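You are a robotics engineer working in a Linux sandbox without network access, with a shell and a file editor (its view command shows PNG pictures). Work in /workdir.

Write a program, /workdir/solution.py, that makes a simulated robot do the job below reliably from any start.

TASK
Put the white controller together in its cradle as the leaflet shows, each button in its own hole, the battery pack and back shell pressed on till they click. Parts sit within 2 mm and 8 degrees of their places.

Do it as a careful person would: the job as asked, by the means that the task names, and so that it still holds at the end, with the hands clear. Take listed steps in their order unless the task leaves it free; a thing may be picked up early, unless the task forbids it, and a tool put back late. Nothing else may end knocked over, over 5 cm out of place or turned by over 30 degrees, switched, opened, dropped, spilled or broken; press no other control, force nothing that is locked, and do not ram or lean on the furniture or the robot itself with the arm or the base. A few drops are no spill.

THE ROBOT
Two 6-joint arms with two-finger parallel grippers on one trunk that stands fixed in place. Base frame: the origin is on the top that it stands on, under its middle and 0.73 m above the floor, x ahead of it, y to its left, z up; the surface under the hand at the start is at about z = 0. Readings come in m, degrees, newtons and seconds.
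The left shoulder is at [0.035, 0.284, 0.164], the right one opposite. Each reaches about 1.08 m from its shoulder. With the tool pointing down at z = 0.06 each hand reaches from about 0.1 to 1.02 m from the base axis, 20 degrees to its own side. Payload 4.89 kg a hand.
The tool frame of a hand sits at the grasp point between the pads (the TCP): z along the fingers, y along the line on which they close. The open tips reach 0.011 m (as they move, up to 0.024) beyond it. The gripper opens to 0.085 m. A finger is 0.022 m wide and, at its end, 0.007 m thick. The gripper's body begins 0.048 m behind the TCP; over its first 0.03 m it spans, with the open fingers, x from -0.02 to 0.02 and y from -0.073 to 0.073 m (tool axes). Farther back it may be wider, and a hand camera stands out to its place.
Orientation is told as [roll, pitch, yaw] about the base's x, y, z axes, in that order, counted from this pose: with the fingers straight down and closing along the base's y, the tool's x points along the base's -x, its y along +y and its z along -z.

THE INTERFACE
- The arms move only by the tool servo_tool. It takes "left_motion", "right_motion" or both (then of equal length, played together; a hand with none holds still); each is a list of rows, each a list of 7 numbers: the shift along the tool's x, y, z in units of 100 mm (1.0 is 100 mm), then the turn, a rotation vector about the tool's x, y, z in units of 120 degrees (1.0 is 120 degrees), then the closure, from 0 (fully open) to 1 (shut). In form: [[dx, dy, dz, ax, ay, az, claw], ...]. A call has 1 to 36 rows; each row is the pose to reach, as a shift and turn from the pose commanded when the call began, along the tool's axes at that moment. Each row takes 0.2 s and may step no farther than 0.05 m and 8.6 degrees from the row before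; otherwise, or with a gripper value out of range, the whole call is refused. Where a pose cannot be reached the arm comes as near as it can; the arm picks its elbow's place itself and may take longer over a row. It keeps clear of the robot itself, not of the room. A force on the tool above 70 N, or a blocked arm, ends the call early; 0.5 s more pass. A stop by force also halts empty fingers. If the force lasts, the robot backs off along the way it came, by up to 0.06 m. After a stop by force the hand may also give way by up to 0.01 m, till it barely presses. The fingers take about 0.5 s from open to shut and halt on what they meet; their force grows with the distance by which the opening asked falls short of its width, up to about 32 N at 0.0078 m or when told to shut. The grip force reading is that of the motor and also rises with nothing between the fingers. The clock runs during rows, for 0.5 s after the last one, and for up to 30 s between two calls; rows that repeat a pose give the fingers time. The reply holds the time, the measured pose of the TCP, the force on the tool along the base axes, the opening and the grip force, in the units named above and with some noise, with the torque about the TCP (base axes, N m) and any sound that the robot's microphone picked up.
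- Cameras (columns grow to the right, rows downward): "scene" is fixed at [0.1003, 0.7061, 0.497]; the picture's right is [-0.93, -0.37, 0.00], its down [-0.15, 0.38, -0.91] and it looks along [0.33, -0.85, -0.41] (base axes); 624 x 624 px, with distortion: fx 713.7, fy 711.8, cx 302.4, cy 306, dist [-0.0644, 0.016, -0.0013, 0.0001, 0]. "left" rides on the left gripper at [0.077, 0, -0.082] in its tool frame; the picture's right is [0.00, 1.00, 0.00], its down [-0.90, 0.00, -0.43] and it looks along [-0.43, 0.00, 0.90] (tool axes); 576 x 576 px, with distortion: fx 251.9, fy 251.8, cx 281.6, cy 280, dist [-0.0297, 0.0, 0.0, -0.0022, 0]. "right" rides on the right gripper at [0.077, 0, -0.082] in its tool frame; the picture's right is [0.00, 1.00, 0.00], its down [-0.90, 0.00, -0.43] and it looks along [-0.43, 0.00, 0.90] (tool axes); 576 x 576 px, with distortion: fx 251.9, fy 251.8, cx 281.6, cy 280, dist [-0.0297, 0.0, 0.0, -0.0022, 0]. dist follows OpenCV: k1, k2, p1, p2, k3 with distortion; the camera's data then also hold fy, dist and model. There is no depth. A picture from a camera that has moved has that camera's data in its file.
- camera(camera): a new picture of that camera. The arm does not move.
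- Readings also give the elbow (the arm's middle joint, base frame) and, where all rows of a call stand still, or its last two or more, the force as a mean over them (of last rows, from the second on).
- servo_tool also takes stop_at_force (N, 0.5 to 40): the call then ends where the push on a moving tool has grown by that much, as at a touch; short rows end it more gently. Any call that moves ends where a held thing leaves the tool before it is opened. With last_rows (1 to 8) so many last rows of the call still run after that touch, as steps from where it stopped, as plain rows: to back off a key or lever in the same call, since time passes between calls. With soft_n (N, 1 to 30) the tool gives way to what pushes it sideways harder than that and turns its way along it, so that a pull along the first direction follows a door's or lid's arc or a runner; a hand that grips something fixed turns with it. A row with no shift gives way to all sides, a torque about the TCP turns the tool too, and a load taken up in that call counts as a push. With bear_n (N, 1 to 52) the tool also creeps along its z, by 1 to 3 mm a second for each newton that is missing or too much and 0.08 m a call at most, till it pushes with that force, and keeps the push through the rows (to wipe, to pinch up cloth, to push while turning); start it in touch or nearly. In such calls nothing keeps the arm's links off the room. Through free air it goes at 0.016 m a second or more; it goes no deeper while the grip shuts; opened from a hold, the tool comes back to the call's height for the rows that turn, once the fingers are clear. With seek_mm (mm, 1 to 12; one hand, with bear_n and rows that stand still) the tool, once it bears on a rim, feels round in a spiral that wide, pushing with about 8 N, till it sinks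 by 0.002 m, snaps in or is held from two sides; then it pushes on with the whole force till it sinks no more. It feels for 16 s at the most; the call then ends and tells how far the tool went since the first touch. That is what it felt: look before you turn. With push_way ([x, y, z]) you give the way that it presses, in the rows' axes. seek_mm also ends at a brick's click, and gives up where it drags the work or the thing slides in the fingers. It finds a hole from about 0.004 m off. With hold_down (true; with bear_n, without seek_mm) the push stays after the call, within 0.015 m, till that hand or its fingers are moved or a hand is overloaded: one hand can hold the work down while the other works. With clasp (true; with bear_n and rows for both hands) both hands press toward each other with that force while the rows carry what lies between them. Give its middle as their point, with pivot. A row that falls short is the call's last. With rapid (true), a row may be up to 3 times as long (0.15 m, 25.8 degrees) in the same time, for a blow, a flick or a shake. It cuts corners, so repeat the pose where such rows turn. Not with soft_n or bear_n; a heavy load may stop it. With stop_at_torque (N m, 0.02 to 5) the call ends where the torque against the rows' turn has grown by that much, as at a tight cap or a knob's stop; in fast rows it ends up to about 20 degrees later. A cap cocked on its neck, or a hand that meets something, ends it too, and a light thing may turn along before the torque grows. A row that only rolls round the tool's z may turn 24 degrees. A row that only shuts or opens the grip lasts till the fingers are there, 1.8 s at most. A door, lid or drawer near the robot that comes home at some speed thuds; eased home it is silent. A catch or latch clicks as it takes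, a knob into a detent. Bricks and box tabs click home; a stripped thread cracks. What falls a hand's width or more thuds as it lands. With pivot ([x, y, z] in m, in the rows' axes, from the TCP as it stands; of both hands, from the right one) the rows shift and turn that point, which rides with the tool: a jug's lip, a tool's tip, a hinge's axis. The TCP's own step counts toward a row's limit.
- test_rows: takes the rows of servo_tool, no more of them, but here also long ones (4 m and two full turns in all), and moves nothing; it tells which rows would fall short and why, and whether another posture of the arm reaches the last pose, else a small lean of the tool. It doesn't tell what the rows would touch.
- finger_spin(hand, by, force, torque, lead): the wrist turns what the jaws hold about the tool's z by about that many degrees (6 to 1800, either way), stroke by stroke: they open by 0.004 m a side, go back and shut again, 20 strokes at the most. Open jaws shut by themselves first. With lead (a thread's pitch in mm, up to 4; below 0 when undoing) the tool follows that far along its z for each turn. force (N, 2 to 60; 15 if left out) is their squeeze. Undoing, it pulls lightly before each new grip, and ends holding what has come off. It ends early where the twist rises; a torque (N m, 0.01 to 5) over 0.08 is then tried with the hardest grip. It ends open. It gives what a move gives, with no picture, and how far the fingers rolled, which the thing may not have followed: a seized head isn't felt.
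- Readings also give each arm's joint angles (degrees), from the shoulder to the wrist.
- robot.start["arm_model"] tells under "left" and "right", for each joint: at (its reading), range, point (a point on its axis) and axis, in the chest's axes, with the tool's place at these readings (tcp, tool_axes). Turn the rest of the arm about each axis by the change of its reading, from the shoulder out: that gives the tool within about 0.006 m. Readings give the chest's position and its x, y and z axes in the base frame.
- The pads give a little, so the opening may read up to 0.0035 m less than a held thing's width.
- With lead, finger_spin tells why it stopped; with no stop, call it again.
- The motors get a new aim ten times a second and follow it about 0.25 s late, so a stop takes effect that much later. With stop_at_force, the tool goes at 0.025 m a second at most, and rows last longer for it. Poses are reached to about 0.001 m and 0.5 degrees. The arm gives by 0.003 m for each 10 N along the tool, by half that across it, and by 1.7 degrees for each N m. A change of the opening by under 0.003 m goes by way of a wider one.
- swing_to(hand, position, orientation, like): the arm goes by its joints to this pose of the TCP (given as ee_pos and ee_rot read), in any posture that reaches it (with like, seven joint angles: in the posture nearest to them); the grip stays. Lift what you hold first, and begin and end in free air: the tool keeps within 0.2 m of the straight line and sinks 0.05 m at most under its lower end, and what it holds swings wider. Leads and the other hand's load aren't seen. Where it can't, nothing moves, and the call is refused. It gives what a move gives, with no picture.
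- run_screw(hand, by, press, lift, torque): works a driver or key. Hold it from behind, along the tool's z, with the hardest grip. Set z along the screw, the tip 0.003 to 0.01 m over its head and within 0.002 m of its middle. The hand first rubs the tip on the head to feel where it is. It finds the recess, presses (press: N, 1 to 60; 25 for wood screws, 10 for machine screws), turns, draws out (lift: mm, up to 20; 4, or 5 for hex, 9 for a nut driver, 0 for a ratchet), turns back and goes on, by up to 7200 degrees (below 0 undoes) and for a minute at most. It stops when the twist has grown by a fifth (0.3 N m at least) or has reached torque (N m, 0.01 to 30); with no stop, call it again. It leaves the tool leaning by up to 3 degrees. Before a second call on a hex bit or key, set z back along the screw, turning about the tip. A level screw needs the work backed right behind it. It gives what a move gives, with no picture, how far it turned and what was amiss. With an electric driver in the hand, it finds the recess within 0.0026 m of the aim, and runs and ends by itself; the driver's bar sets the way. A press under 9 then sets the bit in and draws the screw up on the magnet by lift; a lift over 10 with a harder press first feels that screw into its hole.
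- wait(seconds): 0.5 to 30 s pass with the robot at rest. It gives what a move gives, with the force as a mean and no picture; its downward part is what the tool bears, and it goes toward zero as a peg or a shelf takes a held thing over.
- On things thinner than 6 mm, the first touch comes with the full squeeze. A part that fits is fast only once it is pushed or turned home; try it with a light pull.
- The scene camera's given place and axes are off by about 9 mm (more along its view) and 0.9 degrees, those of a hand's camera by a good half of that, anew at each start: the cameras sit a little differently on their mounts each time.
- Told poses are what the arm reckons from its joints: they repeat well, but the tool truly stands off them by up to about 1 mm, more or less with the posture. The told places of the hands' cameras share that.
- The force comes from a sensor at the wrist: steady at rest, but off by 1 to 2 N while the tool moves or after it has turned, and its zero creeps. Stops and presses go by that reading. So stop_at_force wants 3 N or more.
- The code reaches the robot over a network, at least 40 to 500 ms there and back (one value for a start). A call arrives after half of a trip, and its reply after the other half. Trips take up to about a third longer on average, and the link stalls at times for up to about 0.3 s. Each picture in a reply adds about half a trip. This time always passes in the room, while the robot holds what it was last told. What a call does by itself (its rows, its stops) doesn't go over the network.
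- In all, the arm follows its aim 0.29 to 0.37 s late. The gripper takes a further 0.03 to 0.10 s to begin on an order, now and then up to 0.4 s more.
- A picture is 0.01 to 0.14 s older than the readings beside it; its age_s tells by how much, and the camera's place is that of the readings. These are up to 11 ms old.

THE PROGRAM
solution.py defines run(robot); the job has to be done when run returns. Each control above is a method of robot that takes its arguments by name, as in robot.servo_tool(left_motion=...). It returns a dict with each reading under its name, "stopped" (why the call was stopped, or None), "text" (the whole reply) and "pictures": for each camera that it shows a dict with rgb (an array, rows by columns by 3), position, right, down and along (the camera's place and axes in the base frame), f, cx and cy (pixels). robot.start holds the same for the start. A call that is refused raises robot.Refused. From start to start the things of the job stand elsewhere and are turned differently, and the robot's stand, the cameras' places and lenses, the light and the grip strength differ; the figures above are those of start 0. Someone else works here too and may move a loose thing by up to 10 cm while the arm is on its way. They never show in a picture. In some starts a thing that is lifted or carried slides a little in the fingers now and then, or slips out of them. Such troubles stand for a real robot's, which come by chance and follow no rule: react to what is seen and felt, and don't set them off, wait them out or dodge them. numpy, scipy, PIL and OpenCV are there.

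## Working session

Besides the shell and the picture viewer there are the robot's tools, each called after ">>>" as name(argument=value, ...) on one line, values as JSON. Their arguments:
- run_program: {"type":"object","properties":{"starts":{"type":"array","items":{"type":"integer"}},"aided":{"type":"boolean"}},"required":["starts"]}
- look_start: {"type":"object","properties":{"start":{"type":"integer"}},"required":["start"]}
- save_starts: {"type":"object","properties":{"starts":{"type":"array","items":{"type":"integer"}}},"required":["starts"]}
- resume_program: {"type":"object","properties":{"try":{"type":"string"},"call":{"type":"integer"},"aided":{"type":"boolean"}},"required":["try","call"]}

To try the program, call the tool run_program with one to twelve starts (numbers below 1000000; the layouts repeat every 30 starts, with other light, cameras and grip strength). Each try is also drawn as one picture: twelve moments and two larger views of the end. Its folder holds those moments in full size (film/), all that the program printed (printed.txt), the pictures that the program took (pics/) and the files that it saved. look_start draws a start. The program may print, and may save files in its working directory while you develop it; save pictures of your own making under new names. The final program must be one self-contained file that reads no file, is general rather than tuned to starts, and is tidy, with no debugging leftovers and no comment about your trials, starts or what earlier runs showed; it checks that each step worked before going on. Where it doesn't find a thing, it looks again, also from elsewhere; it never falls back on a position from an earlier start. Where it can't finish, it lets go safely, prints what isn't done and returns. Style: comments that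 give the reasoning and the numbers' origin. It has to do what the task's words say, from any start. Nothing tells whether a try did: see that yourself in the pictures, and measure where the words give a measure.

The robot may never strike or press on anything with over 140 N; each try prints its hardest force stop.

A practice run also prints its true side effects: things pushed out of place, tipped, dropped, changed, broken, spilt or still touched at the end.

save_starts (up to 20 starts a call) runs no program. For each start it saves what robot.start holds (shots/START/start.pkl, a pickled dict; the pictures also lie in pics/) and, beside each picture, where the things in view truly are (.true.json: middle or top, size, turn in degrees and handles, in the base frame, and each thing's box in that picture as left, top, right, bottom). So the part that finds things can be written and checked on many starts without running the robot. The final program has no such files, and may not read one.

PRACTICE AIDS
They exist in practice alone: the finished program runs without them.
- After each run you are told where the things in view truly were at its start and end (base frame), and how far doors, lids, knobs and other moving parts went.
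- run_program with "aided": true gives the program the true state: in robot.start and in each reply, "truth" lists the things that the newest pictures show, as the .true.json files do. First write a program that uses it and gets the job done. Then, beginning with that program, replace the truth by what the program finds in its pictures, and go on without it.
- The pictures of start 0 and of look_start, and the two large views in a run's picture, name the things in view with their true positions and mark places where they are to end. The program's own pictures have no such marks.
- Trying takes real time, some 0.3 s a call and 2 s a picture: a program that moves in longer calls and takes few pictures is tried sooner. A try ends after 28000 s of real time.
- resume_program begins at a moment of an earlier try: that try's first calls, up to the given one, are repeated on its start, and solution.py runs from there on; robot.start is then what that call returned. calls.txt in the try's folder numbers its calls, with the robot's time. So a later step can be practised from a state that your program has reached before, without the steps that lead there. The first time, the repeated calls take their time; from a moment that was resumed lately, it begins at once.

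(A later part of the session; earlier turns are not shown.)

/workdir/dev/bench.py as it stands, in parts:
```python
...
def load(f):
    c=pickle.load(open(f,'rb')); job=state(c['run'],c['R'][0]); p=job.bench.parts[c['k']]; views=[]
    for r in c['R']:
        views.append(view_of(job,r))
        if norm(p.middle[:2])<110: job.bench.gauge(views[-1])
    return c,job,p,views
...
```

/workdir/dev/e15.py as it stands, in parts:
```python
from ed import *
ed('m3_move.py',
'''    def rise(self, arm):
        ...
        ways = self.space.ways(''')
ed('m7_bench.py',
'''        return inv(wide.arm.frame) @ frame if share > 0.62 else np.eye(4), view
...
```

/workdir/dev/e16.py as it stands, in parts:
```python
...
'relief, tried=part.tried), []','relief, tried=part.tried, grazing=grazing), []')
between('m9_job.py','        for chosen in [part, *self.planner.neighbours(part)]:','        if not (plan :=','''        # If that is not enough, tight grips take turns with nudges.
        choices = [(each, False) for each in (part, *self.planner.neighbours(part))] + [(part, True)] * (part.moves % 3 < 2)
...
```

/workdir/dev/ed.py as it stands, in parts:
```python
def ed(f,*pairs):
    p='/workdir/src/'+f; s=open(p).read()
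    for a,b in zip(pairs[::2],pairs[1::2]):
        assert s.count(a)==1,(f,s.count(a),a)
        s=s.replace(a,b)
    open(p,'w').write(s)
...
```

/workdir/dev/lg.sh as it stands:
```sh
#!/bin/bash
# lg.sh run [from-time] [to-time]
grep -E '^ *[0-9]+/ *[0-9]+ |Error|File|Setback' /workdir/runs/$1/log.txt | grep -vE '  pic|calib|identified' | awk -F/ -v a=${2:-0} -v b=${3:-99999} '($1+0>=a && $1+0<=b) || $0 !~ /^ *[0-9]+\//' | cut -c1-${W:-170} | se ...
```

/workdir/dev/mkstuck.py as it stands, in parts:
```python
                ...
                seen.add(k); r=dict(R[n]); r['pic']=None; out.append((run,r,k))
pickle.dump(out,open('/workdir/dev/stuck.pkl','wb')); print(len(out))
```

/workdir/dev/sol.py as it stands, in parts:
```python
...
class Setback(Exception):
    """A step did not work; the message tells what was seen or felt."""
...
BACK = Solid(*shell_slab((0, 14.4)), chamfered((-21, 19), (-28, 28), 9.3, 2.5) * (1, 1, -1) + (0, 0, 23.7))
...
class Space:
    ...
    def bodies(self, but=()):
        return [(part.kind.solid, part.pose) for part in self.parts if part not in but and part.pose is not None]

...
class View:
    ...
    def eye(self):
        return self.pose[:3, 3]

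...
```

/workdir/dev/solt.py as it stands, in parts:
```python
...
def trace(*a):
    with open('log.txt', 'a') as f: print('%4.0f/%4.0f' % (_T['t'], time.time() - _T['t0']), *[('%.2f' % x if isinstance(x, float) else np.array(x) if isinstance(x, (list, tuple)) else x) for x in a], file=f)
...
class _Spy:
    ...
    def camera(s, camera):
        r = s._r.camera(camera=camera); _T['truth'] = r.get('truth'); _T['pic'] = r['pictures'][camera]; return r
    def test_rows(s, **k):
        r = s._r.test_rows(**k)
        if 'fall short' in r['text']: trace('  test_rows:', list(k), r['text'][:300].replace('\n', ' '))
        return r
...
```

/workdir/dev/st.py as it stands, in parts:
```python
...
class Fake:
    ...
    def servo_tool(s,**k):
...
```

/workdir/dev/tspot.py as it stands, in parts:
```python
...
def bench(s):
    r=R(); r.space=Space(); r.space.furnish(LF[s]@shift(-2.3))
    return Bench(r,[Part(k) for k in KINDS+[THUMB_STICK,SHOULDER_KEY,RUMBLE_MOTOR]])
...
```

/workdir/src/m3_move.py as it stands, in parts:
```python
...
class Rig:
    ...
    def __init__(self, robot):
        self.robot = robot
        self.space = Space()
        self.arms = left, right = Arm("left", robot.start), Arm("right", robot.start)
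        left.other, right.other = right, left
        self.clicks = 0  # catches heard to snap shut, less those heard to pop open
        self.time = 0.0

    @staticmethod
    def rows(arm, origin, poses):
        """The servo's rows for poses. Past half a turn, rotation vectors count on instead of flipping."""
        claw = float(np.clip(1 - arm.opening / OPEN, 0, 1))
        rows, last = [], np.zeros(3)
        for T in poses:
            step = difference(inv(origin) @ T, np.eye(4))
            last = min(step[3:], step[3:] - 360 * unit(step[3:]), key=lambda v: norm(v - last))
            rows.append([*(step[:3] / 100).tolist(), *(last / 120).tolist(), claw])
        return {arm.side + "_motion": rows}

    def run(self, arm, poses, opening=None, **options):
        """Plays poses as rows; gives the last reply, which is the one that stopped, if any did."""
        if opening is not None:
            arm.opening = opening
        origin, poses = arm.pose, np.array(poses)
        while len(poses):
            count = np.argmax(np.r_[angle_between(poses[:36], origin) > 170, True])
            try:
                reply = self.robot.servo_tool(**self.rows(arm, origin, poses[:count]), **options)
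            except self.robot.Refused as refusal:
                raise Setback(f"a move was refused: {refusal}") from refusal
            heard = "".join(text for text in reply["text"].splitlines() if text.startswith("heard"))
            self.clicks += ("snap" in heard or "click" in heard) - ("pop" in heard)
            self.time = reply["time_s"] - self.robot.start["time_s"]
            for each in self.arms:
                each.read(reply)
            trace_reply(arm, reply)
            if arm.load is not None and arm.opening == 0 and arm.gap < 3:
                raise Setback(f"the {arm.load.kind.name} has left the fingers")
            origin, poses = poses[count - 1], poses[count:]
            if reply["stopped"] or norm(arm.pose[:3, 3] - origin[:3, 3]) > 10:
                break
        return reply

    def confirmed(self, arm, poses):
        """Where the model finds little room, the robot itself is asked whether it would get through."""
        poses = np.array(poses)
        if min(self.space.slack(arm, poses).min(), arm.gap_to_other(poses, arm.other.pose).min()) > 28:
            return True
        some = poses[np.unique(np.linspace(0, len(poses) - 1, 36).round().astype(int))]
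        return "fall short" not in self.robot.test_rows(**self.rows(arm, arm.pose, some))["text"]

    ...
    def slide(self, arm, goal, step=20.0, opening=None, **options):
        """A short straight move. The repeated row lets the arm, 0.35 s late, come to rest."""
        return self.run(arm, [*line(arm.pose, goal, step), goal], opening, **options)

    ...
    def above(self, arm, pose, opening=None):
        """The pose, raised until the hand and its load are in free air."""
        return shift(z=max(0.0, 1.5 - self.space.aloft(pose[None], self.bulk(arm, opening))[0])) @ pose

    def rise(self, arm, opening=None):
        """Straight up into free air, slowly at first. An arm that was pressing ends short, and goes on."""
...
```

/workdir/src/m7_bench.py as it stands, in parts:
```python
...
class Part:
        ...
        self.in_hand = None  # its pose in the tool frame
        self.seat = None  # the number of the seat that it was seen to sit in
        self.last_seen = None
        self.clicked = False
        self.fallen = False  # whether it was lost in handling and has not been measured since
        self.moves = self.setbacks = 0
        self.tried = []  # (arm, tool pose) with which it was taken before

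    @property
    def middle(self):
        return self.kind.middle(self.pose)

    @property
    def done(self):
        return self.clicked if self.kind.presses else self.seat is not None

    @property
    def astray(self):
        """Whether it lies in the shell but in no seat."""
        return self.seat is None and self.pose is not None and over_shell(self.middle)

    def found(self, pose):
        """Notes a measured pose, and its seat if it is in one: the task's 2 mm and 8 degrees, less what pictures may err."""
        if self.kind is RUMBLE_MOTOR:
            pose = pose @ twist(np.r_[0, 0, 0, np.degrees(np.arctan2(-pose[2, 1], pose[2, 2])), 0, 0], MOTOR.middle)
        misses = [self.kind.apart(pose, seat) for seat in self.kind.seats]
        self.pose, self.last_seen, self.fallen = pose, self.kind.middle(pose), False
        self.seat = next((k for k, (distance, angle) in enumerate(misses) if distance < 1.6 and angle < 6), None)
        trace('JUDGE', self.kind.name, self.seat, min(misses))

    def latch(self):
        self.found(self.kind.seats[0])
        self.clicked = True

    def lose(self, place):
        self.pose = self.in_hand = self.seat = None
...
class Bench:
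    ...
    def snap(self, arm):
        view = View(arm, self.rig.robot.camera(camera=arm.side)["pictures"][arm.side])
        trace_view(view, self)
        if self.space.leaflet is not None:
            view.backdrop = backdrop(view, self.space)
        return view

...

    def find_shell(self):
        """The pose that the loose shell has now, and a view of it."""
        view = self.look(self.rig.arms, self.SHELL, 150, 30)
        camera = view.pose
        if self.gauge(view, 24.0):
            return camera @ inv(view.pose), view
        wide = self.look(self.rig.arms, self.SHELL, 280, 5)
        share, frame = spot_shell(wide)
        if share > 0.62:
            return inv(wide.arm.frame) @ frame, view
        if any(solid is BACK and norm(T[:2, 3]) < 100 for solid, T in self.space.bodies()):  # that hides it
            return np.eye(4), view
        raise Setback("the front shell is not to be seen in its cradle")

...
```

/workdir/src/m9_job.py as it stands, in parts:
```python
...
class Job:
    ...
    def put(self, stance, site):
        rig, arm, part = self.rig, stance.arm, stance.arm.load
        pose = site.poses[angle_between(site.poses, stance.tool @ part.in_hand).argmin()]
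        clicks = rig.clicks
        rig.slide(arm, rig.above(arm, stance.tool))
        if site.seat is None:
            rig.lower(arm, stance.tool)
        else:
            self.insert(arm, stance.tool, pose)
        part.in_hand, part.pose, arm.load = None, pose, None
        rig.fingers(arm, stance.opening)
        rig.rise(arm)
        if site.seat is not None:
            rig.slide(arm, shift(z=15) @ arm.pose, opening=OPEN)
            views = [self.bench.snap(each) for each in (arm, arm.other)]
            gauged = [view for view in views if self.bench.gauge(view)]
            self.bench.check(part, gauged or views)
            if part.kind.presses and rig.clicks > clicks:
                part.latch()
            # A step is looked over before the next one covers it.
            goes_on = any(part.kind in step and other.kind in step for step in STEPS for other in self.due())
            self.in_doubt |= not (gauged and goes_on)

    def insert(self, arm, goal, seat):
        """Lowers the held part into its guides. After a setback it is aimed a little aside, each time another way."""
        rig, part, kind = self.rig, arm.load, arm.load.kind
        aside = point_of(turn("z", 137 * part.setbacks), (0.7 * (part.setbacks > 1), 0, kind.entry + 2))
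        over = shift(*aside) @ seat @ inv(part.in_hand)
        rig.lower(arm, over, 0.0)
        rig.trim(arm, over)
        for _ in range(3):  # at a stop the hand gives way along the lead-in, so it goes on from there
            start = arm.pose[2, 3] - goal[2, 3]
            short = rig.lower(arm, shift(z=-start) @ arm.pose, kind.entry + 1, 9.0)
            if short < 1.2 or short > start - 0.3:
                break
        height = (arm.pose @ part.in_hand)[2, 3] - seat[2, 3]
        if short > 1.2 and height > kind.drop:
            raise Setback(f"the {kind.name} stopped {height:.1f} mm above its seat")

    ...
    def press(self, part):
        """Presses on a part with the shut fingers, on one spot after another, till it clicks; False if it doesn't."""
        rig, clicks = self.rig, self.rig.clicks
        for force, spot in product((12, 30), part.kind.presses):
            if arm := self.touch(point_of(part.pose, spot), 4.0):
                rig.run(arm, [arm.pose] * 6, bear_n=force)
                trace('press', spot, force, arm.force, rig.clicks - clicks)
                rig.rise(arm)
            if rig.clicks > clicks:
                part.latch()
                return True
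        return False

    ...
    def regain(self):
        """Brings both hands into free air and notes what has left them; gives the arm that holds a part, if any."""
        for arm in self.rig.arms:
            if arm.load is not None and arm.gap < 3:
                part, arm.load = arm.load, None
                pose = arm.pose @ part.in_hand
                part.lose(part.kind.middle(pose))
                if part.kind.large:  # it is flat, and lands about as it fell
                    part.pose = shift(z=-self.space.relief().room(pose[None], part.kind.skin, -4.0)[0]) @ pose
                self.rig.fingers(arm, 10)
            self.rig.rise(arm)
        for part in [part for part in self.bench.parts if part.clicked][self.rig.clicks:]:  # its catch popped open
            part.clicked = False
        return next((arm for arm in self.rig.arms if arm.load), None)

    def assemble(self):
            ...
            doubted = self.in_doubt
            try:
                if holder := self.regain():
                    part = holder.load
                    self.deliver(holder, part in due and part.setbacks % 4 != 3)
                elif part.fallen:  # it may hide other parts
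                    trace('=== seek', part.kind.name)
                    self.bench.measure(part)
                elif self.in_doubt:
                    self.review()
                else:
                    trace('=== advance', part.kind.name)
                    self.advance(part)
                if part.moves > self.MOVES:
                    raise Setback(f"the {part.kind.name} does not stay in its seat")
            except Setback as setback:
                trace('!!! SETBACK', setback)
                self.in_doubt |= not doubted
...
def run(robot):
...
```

```bash
cd /workdir; W=170 dev/lg.sh 020_start67 574 770 | grep -v "gauged\|JUDGE" | head -90
```

```text
 574/ 811 check score 0.76 doubt 0.24 agree 0.78 teal button [11.1 58.4 36.1] tilt 3 yaw -90 TRUE err [ 1.1 -1.7 -0.2] tilt 1 yaw -2.0
 574/ 811 check score 0.84 doubt 0.23 agree 1.00 pink button [-2.6 46.1 36.1] tilt 3 yaw -90 TRUE err [ 0.5 -1. -0.2] tilt 1 yaw 30.0
 574/ 811 check score 0.88 doubt 0.22 agree 0.98 purple button [10.8 32.8 36. ] tilt 2 yaw -90 TRUE err [ 0.9 -1.3 -0.3] tilt 0 yaw -67.0
 574/ 812 check score 0.79 doubt 0.23 agree 0.33 orange button [23.7 45.8 35.8] tilt 1 yaw -91 TRUE err [ 0.8 -1.3 -0.5] tilt 1 yaw 134.0
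 574/ 812 check score 1.03 doubt 0.12 agree 0.91 thumb stick [-12.5 -20. 30.9] tilt 0 yaw -90 TRUE err [ 0.7 -1.1 -0.5] tilt 0 yaw -94.0
 574/ 812 check score 1.06 doubt 0.12 agree 0.76 thumb stick [-12. 19.7 31. ] tilt 0 yaw -90 TRUE err [ 1.1 -0.5 -0.4] tilt 0 yaw -64.0
 574/ 812 check score 1.02 doubt 0.12 agree 0.93 cross pad [ 10.8 -46.2 35.8] tilt 0 yaw -90 TRUE err [ 1.1 -1.3 -0.5] tilt 0 yaw -91.0
 574/ 812 check score 0.99 doubt 0.16 agree 0.99 shoulder key [ 44.4 -48.2 38.9] tilt 0 yaw -90 TRUE err [ 0.7 -1.2 -0.5] tilt 0 yaw -90.0
 574/ 812 check score 0.91 doubt 0.16 agree 0.94 shoulder key [44.8 47.7 39.2] tilt 1 yaw -90 TRUE err [ 0.9 -1.4 -0.2] tilt 0 yaw -91.0
 574/ 812 check score 0.78 doubt 0.22 agree 0.70 rumble motor [-47. 55.9 41.5] tilt 0 yaw -90 TRUE err [ 1.1 -1.3 0.1] tilt 0 yaw 90.0
 574/ 812 check score 0.83 doubt 0.11 agree 0.67 rumble motor [-46.8 -56.1 41.5] tilt 0 yaw -90 TRUE err [ 0.5 -1.3 0.2] tilt 0 yaw -90.0
 574/ 812 === advance circuit board
 583/ 823 measured 2 score 0.69 rival 0.54 agree 1.00 circuit board [117. -0. 29.7] tilt 1 yaw -90 TRUE err [0.2 0.1 0.3] tilt 0 yaw -90.0
 583/ 824 plan left w 13 costs 1.0 1.5 0.3 open 25 25 lean 1 0 seat 0
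 591/ 832 recheck score 0.76 agree 1.00 [ 0.26 -0.21]
 594/ 834 lower [-0.22 -0.27 0.22 -0.21 0.12 -0.19] [ 0.4 -0.4 0.1]
 595/ 835 shut 12.70 13.00 [ 0.5 -0.5 0.5]
 602/ 846 held circuit board [0.87 0.83] doubt 0.11 moved [-0.65 0.38 0.55 -0.03 -0.44 0.11] gap 12.7
 602/ 846 held circuit board [ 6.5 -1.1 67.6] tilt 1 yaw -90 TRUE err [ 0.7 -1.2 0.2] tilt 1 yaw -90.0
 605/ 849 lower [-0.44 -0.52 0.27 -0.24 -0.23 -0.03] [-0.2 0. 0.2]
 607/ 853 lower [-0.4 0.2 0.44 0.1 0.1 0. ] [0.2 0.3 1.9]
 611/ 860 check score 0.93 doubt 0.11 agree 1.00 circuit board [ 5.5 -0.5 51.2] tilt 0 yaw -90 TRUE err [ 0.7 -0.7 -0.1] tilt 0 yaw -90.0
 615/ 865 === review: rim -0.4 to 0.1
 620/ 870 check score 1.00 doubt 0.25 agree 0.83 shoulder key [ 44.4 -48.1 38.9] tilt 0 yaw -90 TRUE err [ 0.7 -1.1 -0.5] tilt 0 yaw -90.0
 620/ 870 check score 0.98 doubt 0.17 agree 0.84 shoulder key [44.8 47.7 39.3] tilt 1 yaw -91 TRUE err [ 0.9 -1.3 -0.1] tilt 0 yaw -90.0
 620/ 871 check score 0.87 doubt 0.11 agree 0.65 rumble motor [-46.9 56. 41.5] tilt 0 yaw -90 TRUE err [ 1.2 -1.2 0.1] tilt 0 yaw 90.0
 620/ 871 check score 0.81 doubt 0.13 agree 0.67 rumble motor [-46.8 -56.1 41.5] tilt 0 yaw -91 TRUE err [ 0.5 -1.3 0.2] tilt 0 yaw -90.0
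 620/ 872 check score 0.81 doubt 0.11 agree 0.92 circuit board [ 5.6 -0.3 51. ] tilt 0 yaw -90 TRUE err [ 0.8 -0.4 -0.3] tilt 0 yaw -90.0
 620/ 872 === advance battery pack
 632/ 885 measured 2 score 0.82 rival 0.81 agree 1.00 battery pack [ 171.6 -111.8 15.9] tilt 41 yaw -82 TRUE err [1. 1.5 0.6] tilt 40 yaw -82.0
 637/ 895 measured 3 score 0.64 rival 0.55 agree 1.00 battery pack [ 171.8 -112. 15.9] tilt 41 yaw -82 TRUE err [1.2 1.2 0.6] tilt 40 yaw -82.0
 637/ 897 plan right w 46 costs 2.6 2.8 0.3 open 58 58 lean 12 30 seat None
 647/ 905 recheck score 1.18 agree 1.00 [-0.53 -0.32]
 650/ 908 lower [-0.12 0.14 -0.03 -0.3 0.09 -0.23] [ 0.2 -0.6 0.1]
 652/ 911 shut 45.90 46.00 [ 0.5 -0.2 0.6]
 659/ 923 held battery pack [1.35 1.31] doubt 0.07 moved [ 0.27 -0.53 0.16 0.29 -0.14 -0.05] gap 45.9
 659/ 923 held battery pack [-0.5 -1. 68.4] tilt 0 yaw -90 TRUE err [ 0.7 -1.1 0.1] tilt 1 yaw -90.0
 662/ 927 lower [ 0.23 -0.22 0.17 0.07 0.36 -0.08] [ 0. 0. -0.1]
 664/ 930 lower [-0.1 0.3 2.51 -0.17 -0.1 0. ] [-1.1 -0.7 5. ]
 666/ 935 stopped right force r4 [0.8 0.4 1.1]
 666/ 935 lower [-0.2 0.3 1.81 0.17 -0.3 -0. ] [0.8 0.4 1.1]
 667/ 939 lower [-0.1 0.1 1.71 -0.09 -0.1 -0.05] [-0.2 -0.8 5.2]
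 667/ 939 !!! SETBACK the battery pack stopped 2.9 mm above its seat
 673/ 950 held battery pack [1.33 1.29] doubt 0.07 moved [-0.16 0.38 0.02 0.06 0.16 0.01] gap 45.9
 673/ 950 held battery pack [-0.2 0.2 68.6] tilt 0 yaw -90 TRUE err [ 0.9 -0.9 0.3] tilt 1 yaw -90.0
 676/ 953 lower [-0.07 0.48 0.66 0.02 -0.28 0.39] [0.2 0.7 0.9]
 678/ 958 lower [-0. 0.2 1.6 0.09 -0.1 -0.05] [-0.3 -0.4 3.3]
 679/ 962 lower [-0.1 0.2 1.3 -0.09 -0.1 -0.05] [-0.1 -0.8 7.5]
 679/ 962 !!! SETBACK the battery pack stopped 2.7 mm above its seat
 684/ 973 held battery pack [1.33 1.29] doubt 0.07 moved [ 0.18 -0.39 0. 0.07 0.11 -0.02] gap 45.9
 684/ 973 held battery pack [-0.2 -0.1 68.9] tilt 0 yaw -90 TRUE err [ 1. -1.3 0.6] tilt 1 yaw -90.0
 688/ 976 lower [-0.03 0.63 -0.31 -0.04 -0.17 0.27] [-0.3 0.1 0.8]
 693/ 986 lower [0.2 0.1 1.98 0.09 0. 0.05] [ 0.7 -0.2 2.9]
 694/ 990 lower [ 0.1 0.2 1.48 -0.09 -0.2 -0.05] [-0.3 -1.1 7.5]
 695/ 994 lower [ 0.3 0.1 1.28 -0.09 -0.1 -0.05] [-0.6 -1.4 10. ]
 695/ 994 !!! SETBACK the battery pack stopped 2.6 mm above its seat
 702/1007 held battery pack [1.09 1.05] doubt 0.07 moved [ 0.9 0.85 -1.48 -0.37 -0.59 0.05] gap 45.9
 702/1007 held battery pack [ -23.5 -187. 63. ] tilt 1 yaw -90 TRUE err [ 0.1 -0.2 0.7] tilt 1 yaw -90.0
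 707/1012 stopped right force r13[ 0.1 -0.4 0.9]
 707/1012 lower [-0.24 -0.56 1.52 0.12 0.24 -0.09] [ 0.1 -0.4 0.9]
 712/1018 === review: rim -0.2 to -0.1
 714/1021 check score 0.81 doubt 0.30 agree 1.00 shoulder key [ 44.4 -48.1 38.9] tilt 0 yaw -90 TRUE err [ 0.7 -1.2 -0.4] tilt 0 yaw -90.0
 714/1022 check score 0.94 doubt 0.12 agree 1.00 shoulder key [44.8 47.7 39.1] tilt 1 yaw -91 TRUE err [ 0.9 -1.4 -0.2] tilt 0 yaw -90.0
 714/1022 check score 0.79 doubt 0.12 agree 0.78 rumble motor [-47. 56.1 41.6] tilt 0 yaw -90 TRUE err [ 1.1 -1.2 -0.7] tilt 0 yaw 90.0
 714/1022 check score 0.81 doubt 0.11 agree 0.73 rumble motor [-46.8 -56.1 41.6] tilt 0 yaw -90 TRUE err [ 0.5 -1.3 -0.8] tilt 0 yaw -90.0
 714/1022 check score 0.97 doubt 0.08 agree 1.00 circuit board [ 4.5 -0.2 51.3] tilt 0 yaw -90 TRUE err [ 0.7 -1.3 -0.1] tilt 0 yaw -90.0
 714/1022 === advance battery pack
 720/1031 measured 2 score 1.15 rival 0.94 agree 1.00 battery pack [ -20.6 -188.5 19.5] tilt 0 yaw -90 TRUE err [ 2. -0.7 0.1] tilt 0 yaw -90.0
 720/1031 plan left w 46 costs 0.7 0.3 0.3 open 58 58 lean 0 0 seat 0
 728/1037 recheck score 1.24 agree 1.00 [-2.05 0.32]
 731/1039 lower [ 0.91 0.49 -0.54 -0.1 0.1 0.2 ] [ 0. -0.3 0.9]
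 733/1043 shut 45.90 46.00 [-0.2 0. 0.6]
 741/1053 held battery pack [1.4 1.36] doubt 0.08 moved [-0.67 -0.76 -0.25 -0.08 -0.43 -0.05] gap 45.9
 741/1053 held battery pack [ 0.7 -1.4 68.2] tilt 0 yaw -90 TRUE err [ 0.9 -0.6 -0.1] tilt 0 yaw -90.0
 744/1055 lower [ 0.21 -0.2 -0.15 -0.42 0.17 0.03] [-0.7 0.8 0.9]
 746/1059 lower [-0.6 0.3 0.14 0. 0. 0. ] [-0.6 0.5 1.3]
 750/1066 check score 1.33 doubt 0.09 agree 1.00 battery pack [-0.1 0.2 53.8] tilt 0 yaw -90 TRUE err [ 0.1 -0.9 0.5] tilt 0 yaw -90.0
 750/1066 === advance battery pack
 755/1074 measured 2 score 1.15 rival 0.89 agree 0.99 battery pack [-0. 0.2 53.8] tilt 0 yaw -90 TRUE err [ 0.2 -0.9 0.4] tilt 0 yaw -90.0
 764/1080 lower [-0.43 -0.35 -0.27 0.2 0.1 0.28] [ 0.6 -0.4 0.4]
 766/1084 HEARD heard: snap
 766/1084 press [ 0 0 10] 12 [-2.3 1. 11.4] 1
 769/1088 === advance back shell
```

```bash
cd /workdir/dev; cat ed.py; cat > /tmp/e1.py <<'EOF'
import sys; sys.path.insert(0,'/workdir/dev')
from ed import *
ed('m3_move.py',
'''        self.clicks = 0  # catches heard to snap shut, less those heard to pop open
        self.time = 0.0
''','''        self.time = 0.0

    def ask(self, control, **arguments):
        """Calls one of the robot's controls, and listens for the catches."""
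        try:
            reply = getattr(self.robot, control)(**arguments)
        except self.robot.Refused as refusal:
            raise Setback(f"a call was refused: {refusal}") from refusal
        heard = "".join(text for text in reply["text"].splitlines() if text.startswith("heard"))
        # A snap is that of the lowest open catch whose part is there; a pop is that of the topmost shut one.
        poses = {part: part.pose for part in self.space.parts}
        poses |= {arm.load: arm.pose @ arm.load.in_hand for arm in self.arms if arm.load}
        there = [part for part, T in poses.items() if part.kind.presses and T is not None and norm(T[:2, 3]) < 10]
        for part in [part for part in there if not part.clicked][:1]:
            part.clicked = "snap" in heard or "click" in heard
        for part in [part for part in there if part.clicked][-1:]:
            part.clicked = "pop" not in heard
        return reply
''',
'''            try:
                reply = self.robot.servo_tool(**self.rows(arm, origin, poses[:count]), **options)
            except self.robot.Refused as refusal:
                raise Setback(f"a move was refused: {refusal}") from refusal
            heard = "".join(text for text in reply["text"].splitlines() if text.startswith("heard"))
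            self.clicks += ("snap" in heard or "click" in heard) - ("pop" in heard)
''','''            reply = self.ask("servo_tool", **self.rows(arm, origin, poses[:count]), **options)
''',
'''self.robot.test_rows(**self.rows(arm, arm.pose, some))["text"]''','''self.ask("test_rows", **self.rows(arm, arm.pose, some))["text"]''')
ed('m7_bench.py',
'''self.rig.robot.camera(camera=arm.side)''','''self.rig.ask("camera", camera=arm.side)''',
'''        self.seat = next((k for k, (distance, angle) in enumerate(misses) if distance < 1.6 and angle < 6), None)
''','''        self.clicked &= min(misses)[0] < 4
        self.seat = next((k for k, (distance, angle) in enumerate(misses)
                          if self.clicked or (distance < 1.6 and angle < 6)), None)
''',
'''    def latch(self):
        self.found(self.kind.seats[0])
        self.clicked = True

''','',
'''        if any(solid is BACK and norm(T[:2, 3]) < 100 for solid, T in self.space.bodies()):  # that hides it
            return np.eye(4), view
''','',
'''    def find_shell(self):
''','''    @property
    def shell_hidden(self):
        """Whether the back shell lies on the front shell, whose edges cannot be told from its own."""
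        return any(solid is BACK and norm(T[:2, 3]) < 100 for solid, T in self.space.bodies())

    def find_shell(self):
''')
ed('m9_job.py',
'''        clicks = rig.clicks
        rig.slide(arm, rig.above(arm, stance.tool))''','''        rig.slide(arm, rig.above(arm, stance.tool))''',
'''            if part.kind.presses and rig.clicks > clicks:
                part.latch()
''','',
'''        if short > 1.2 and height > kind.drop:''','''        if short > 1.2 and height > kind.drop and not part.clicked:''',
'''        rig, clicks = self.rig, self.rig.clicks
        for force''','''        for force''',
'''                rig.run(arm, [arm.pose] * 6, bear_n=force)
                trace('press', spot, force, arm.force, rig.clicks - clicks)
                rig.rise(arm)
            if rig.clicks > clicks:
                part.latch()
''','''                self.rig.run(arm, [arm.pose] * 6, bear_n=force)
                trace('press', spot, force, arm.force, part.clicked)
                self.rig.rise(arm)
            if part.clicked:
                part.found(part.kind.seats[0])
''',
'''        for part in [part for part in self.bench.parts if part.clicked][self.rig.clicks:]:  # its catch popped open
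            part.clicked = False
''','',
'''                elif self.in_doubt:
''','''                elif self.in_doubt and not self.bench.shell_hidden:
''')
EOF
python /tmp/e1.py; cd ../src; grep -n "clicks\|latch" *.py
```

```text
def ed(f,*pairs):
    p='/workdir/src/'+f; s=open(p).read()
    for a,b in zip(pairs[::2],pairs[1::2]):
        assert s.count(a)==1,(f,s.count(a),a)
        s=s.replace(a,b)
    open(p,'w').write(s)
def between(f,a,b,new):
    p='/workdir/src/'+f; s=open(p).read(); assert s.count(a)==1,(f,a); i=s.index(a); j=len(s) if b is None else s.index(b,i)
    open(p,'w').write(s[:i]+new+s[j:])
m5_kinds.py:65:    presses: tuple = ()  # points on its top on which it is pressed till it clicks
m9_job.py:105:        """Presses on a part with the shut fingers, on one spot after another, till it clicks; False if it doesn't."""
```

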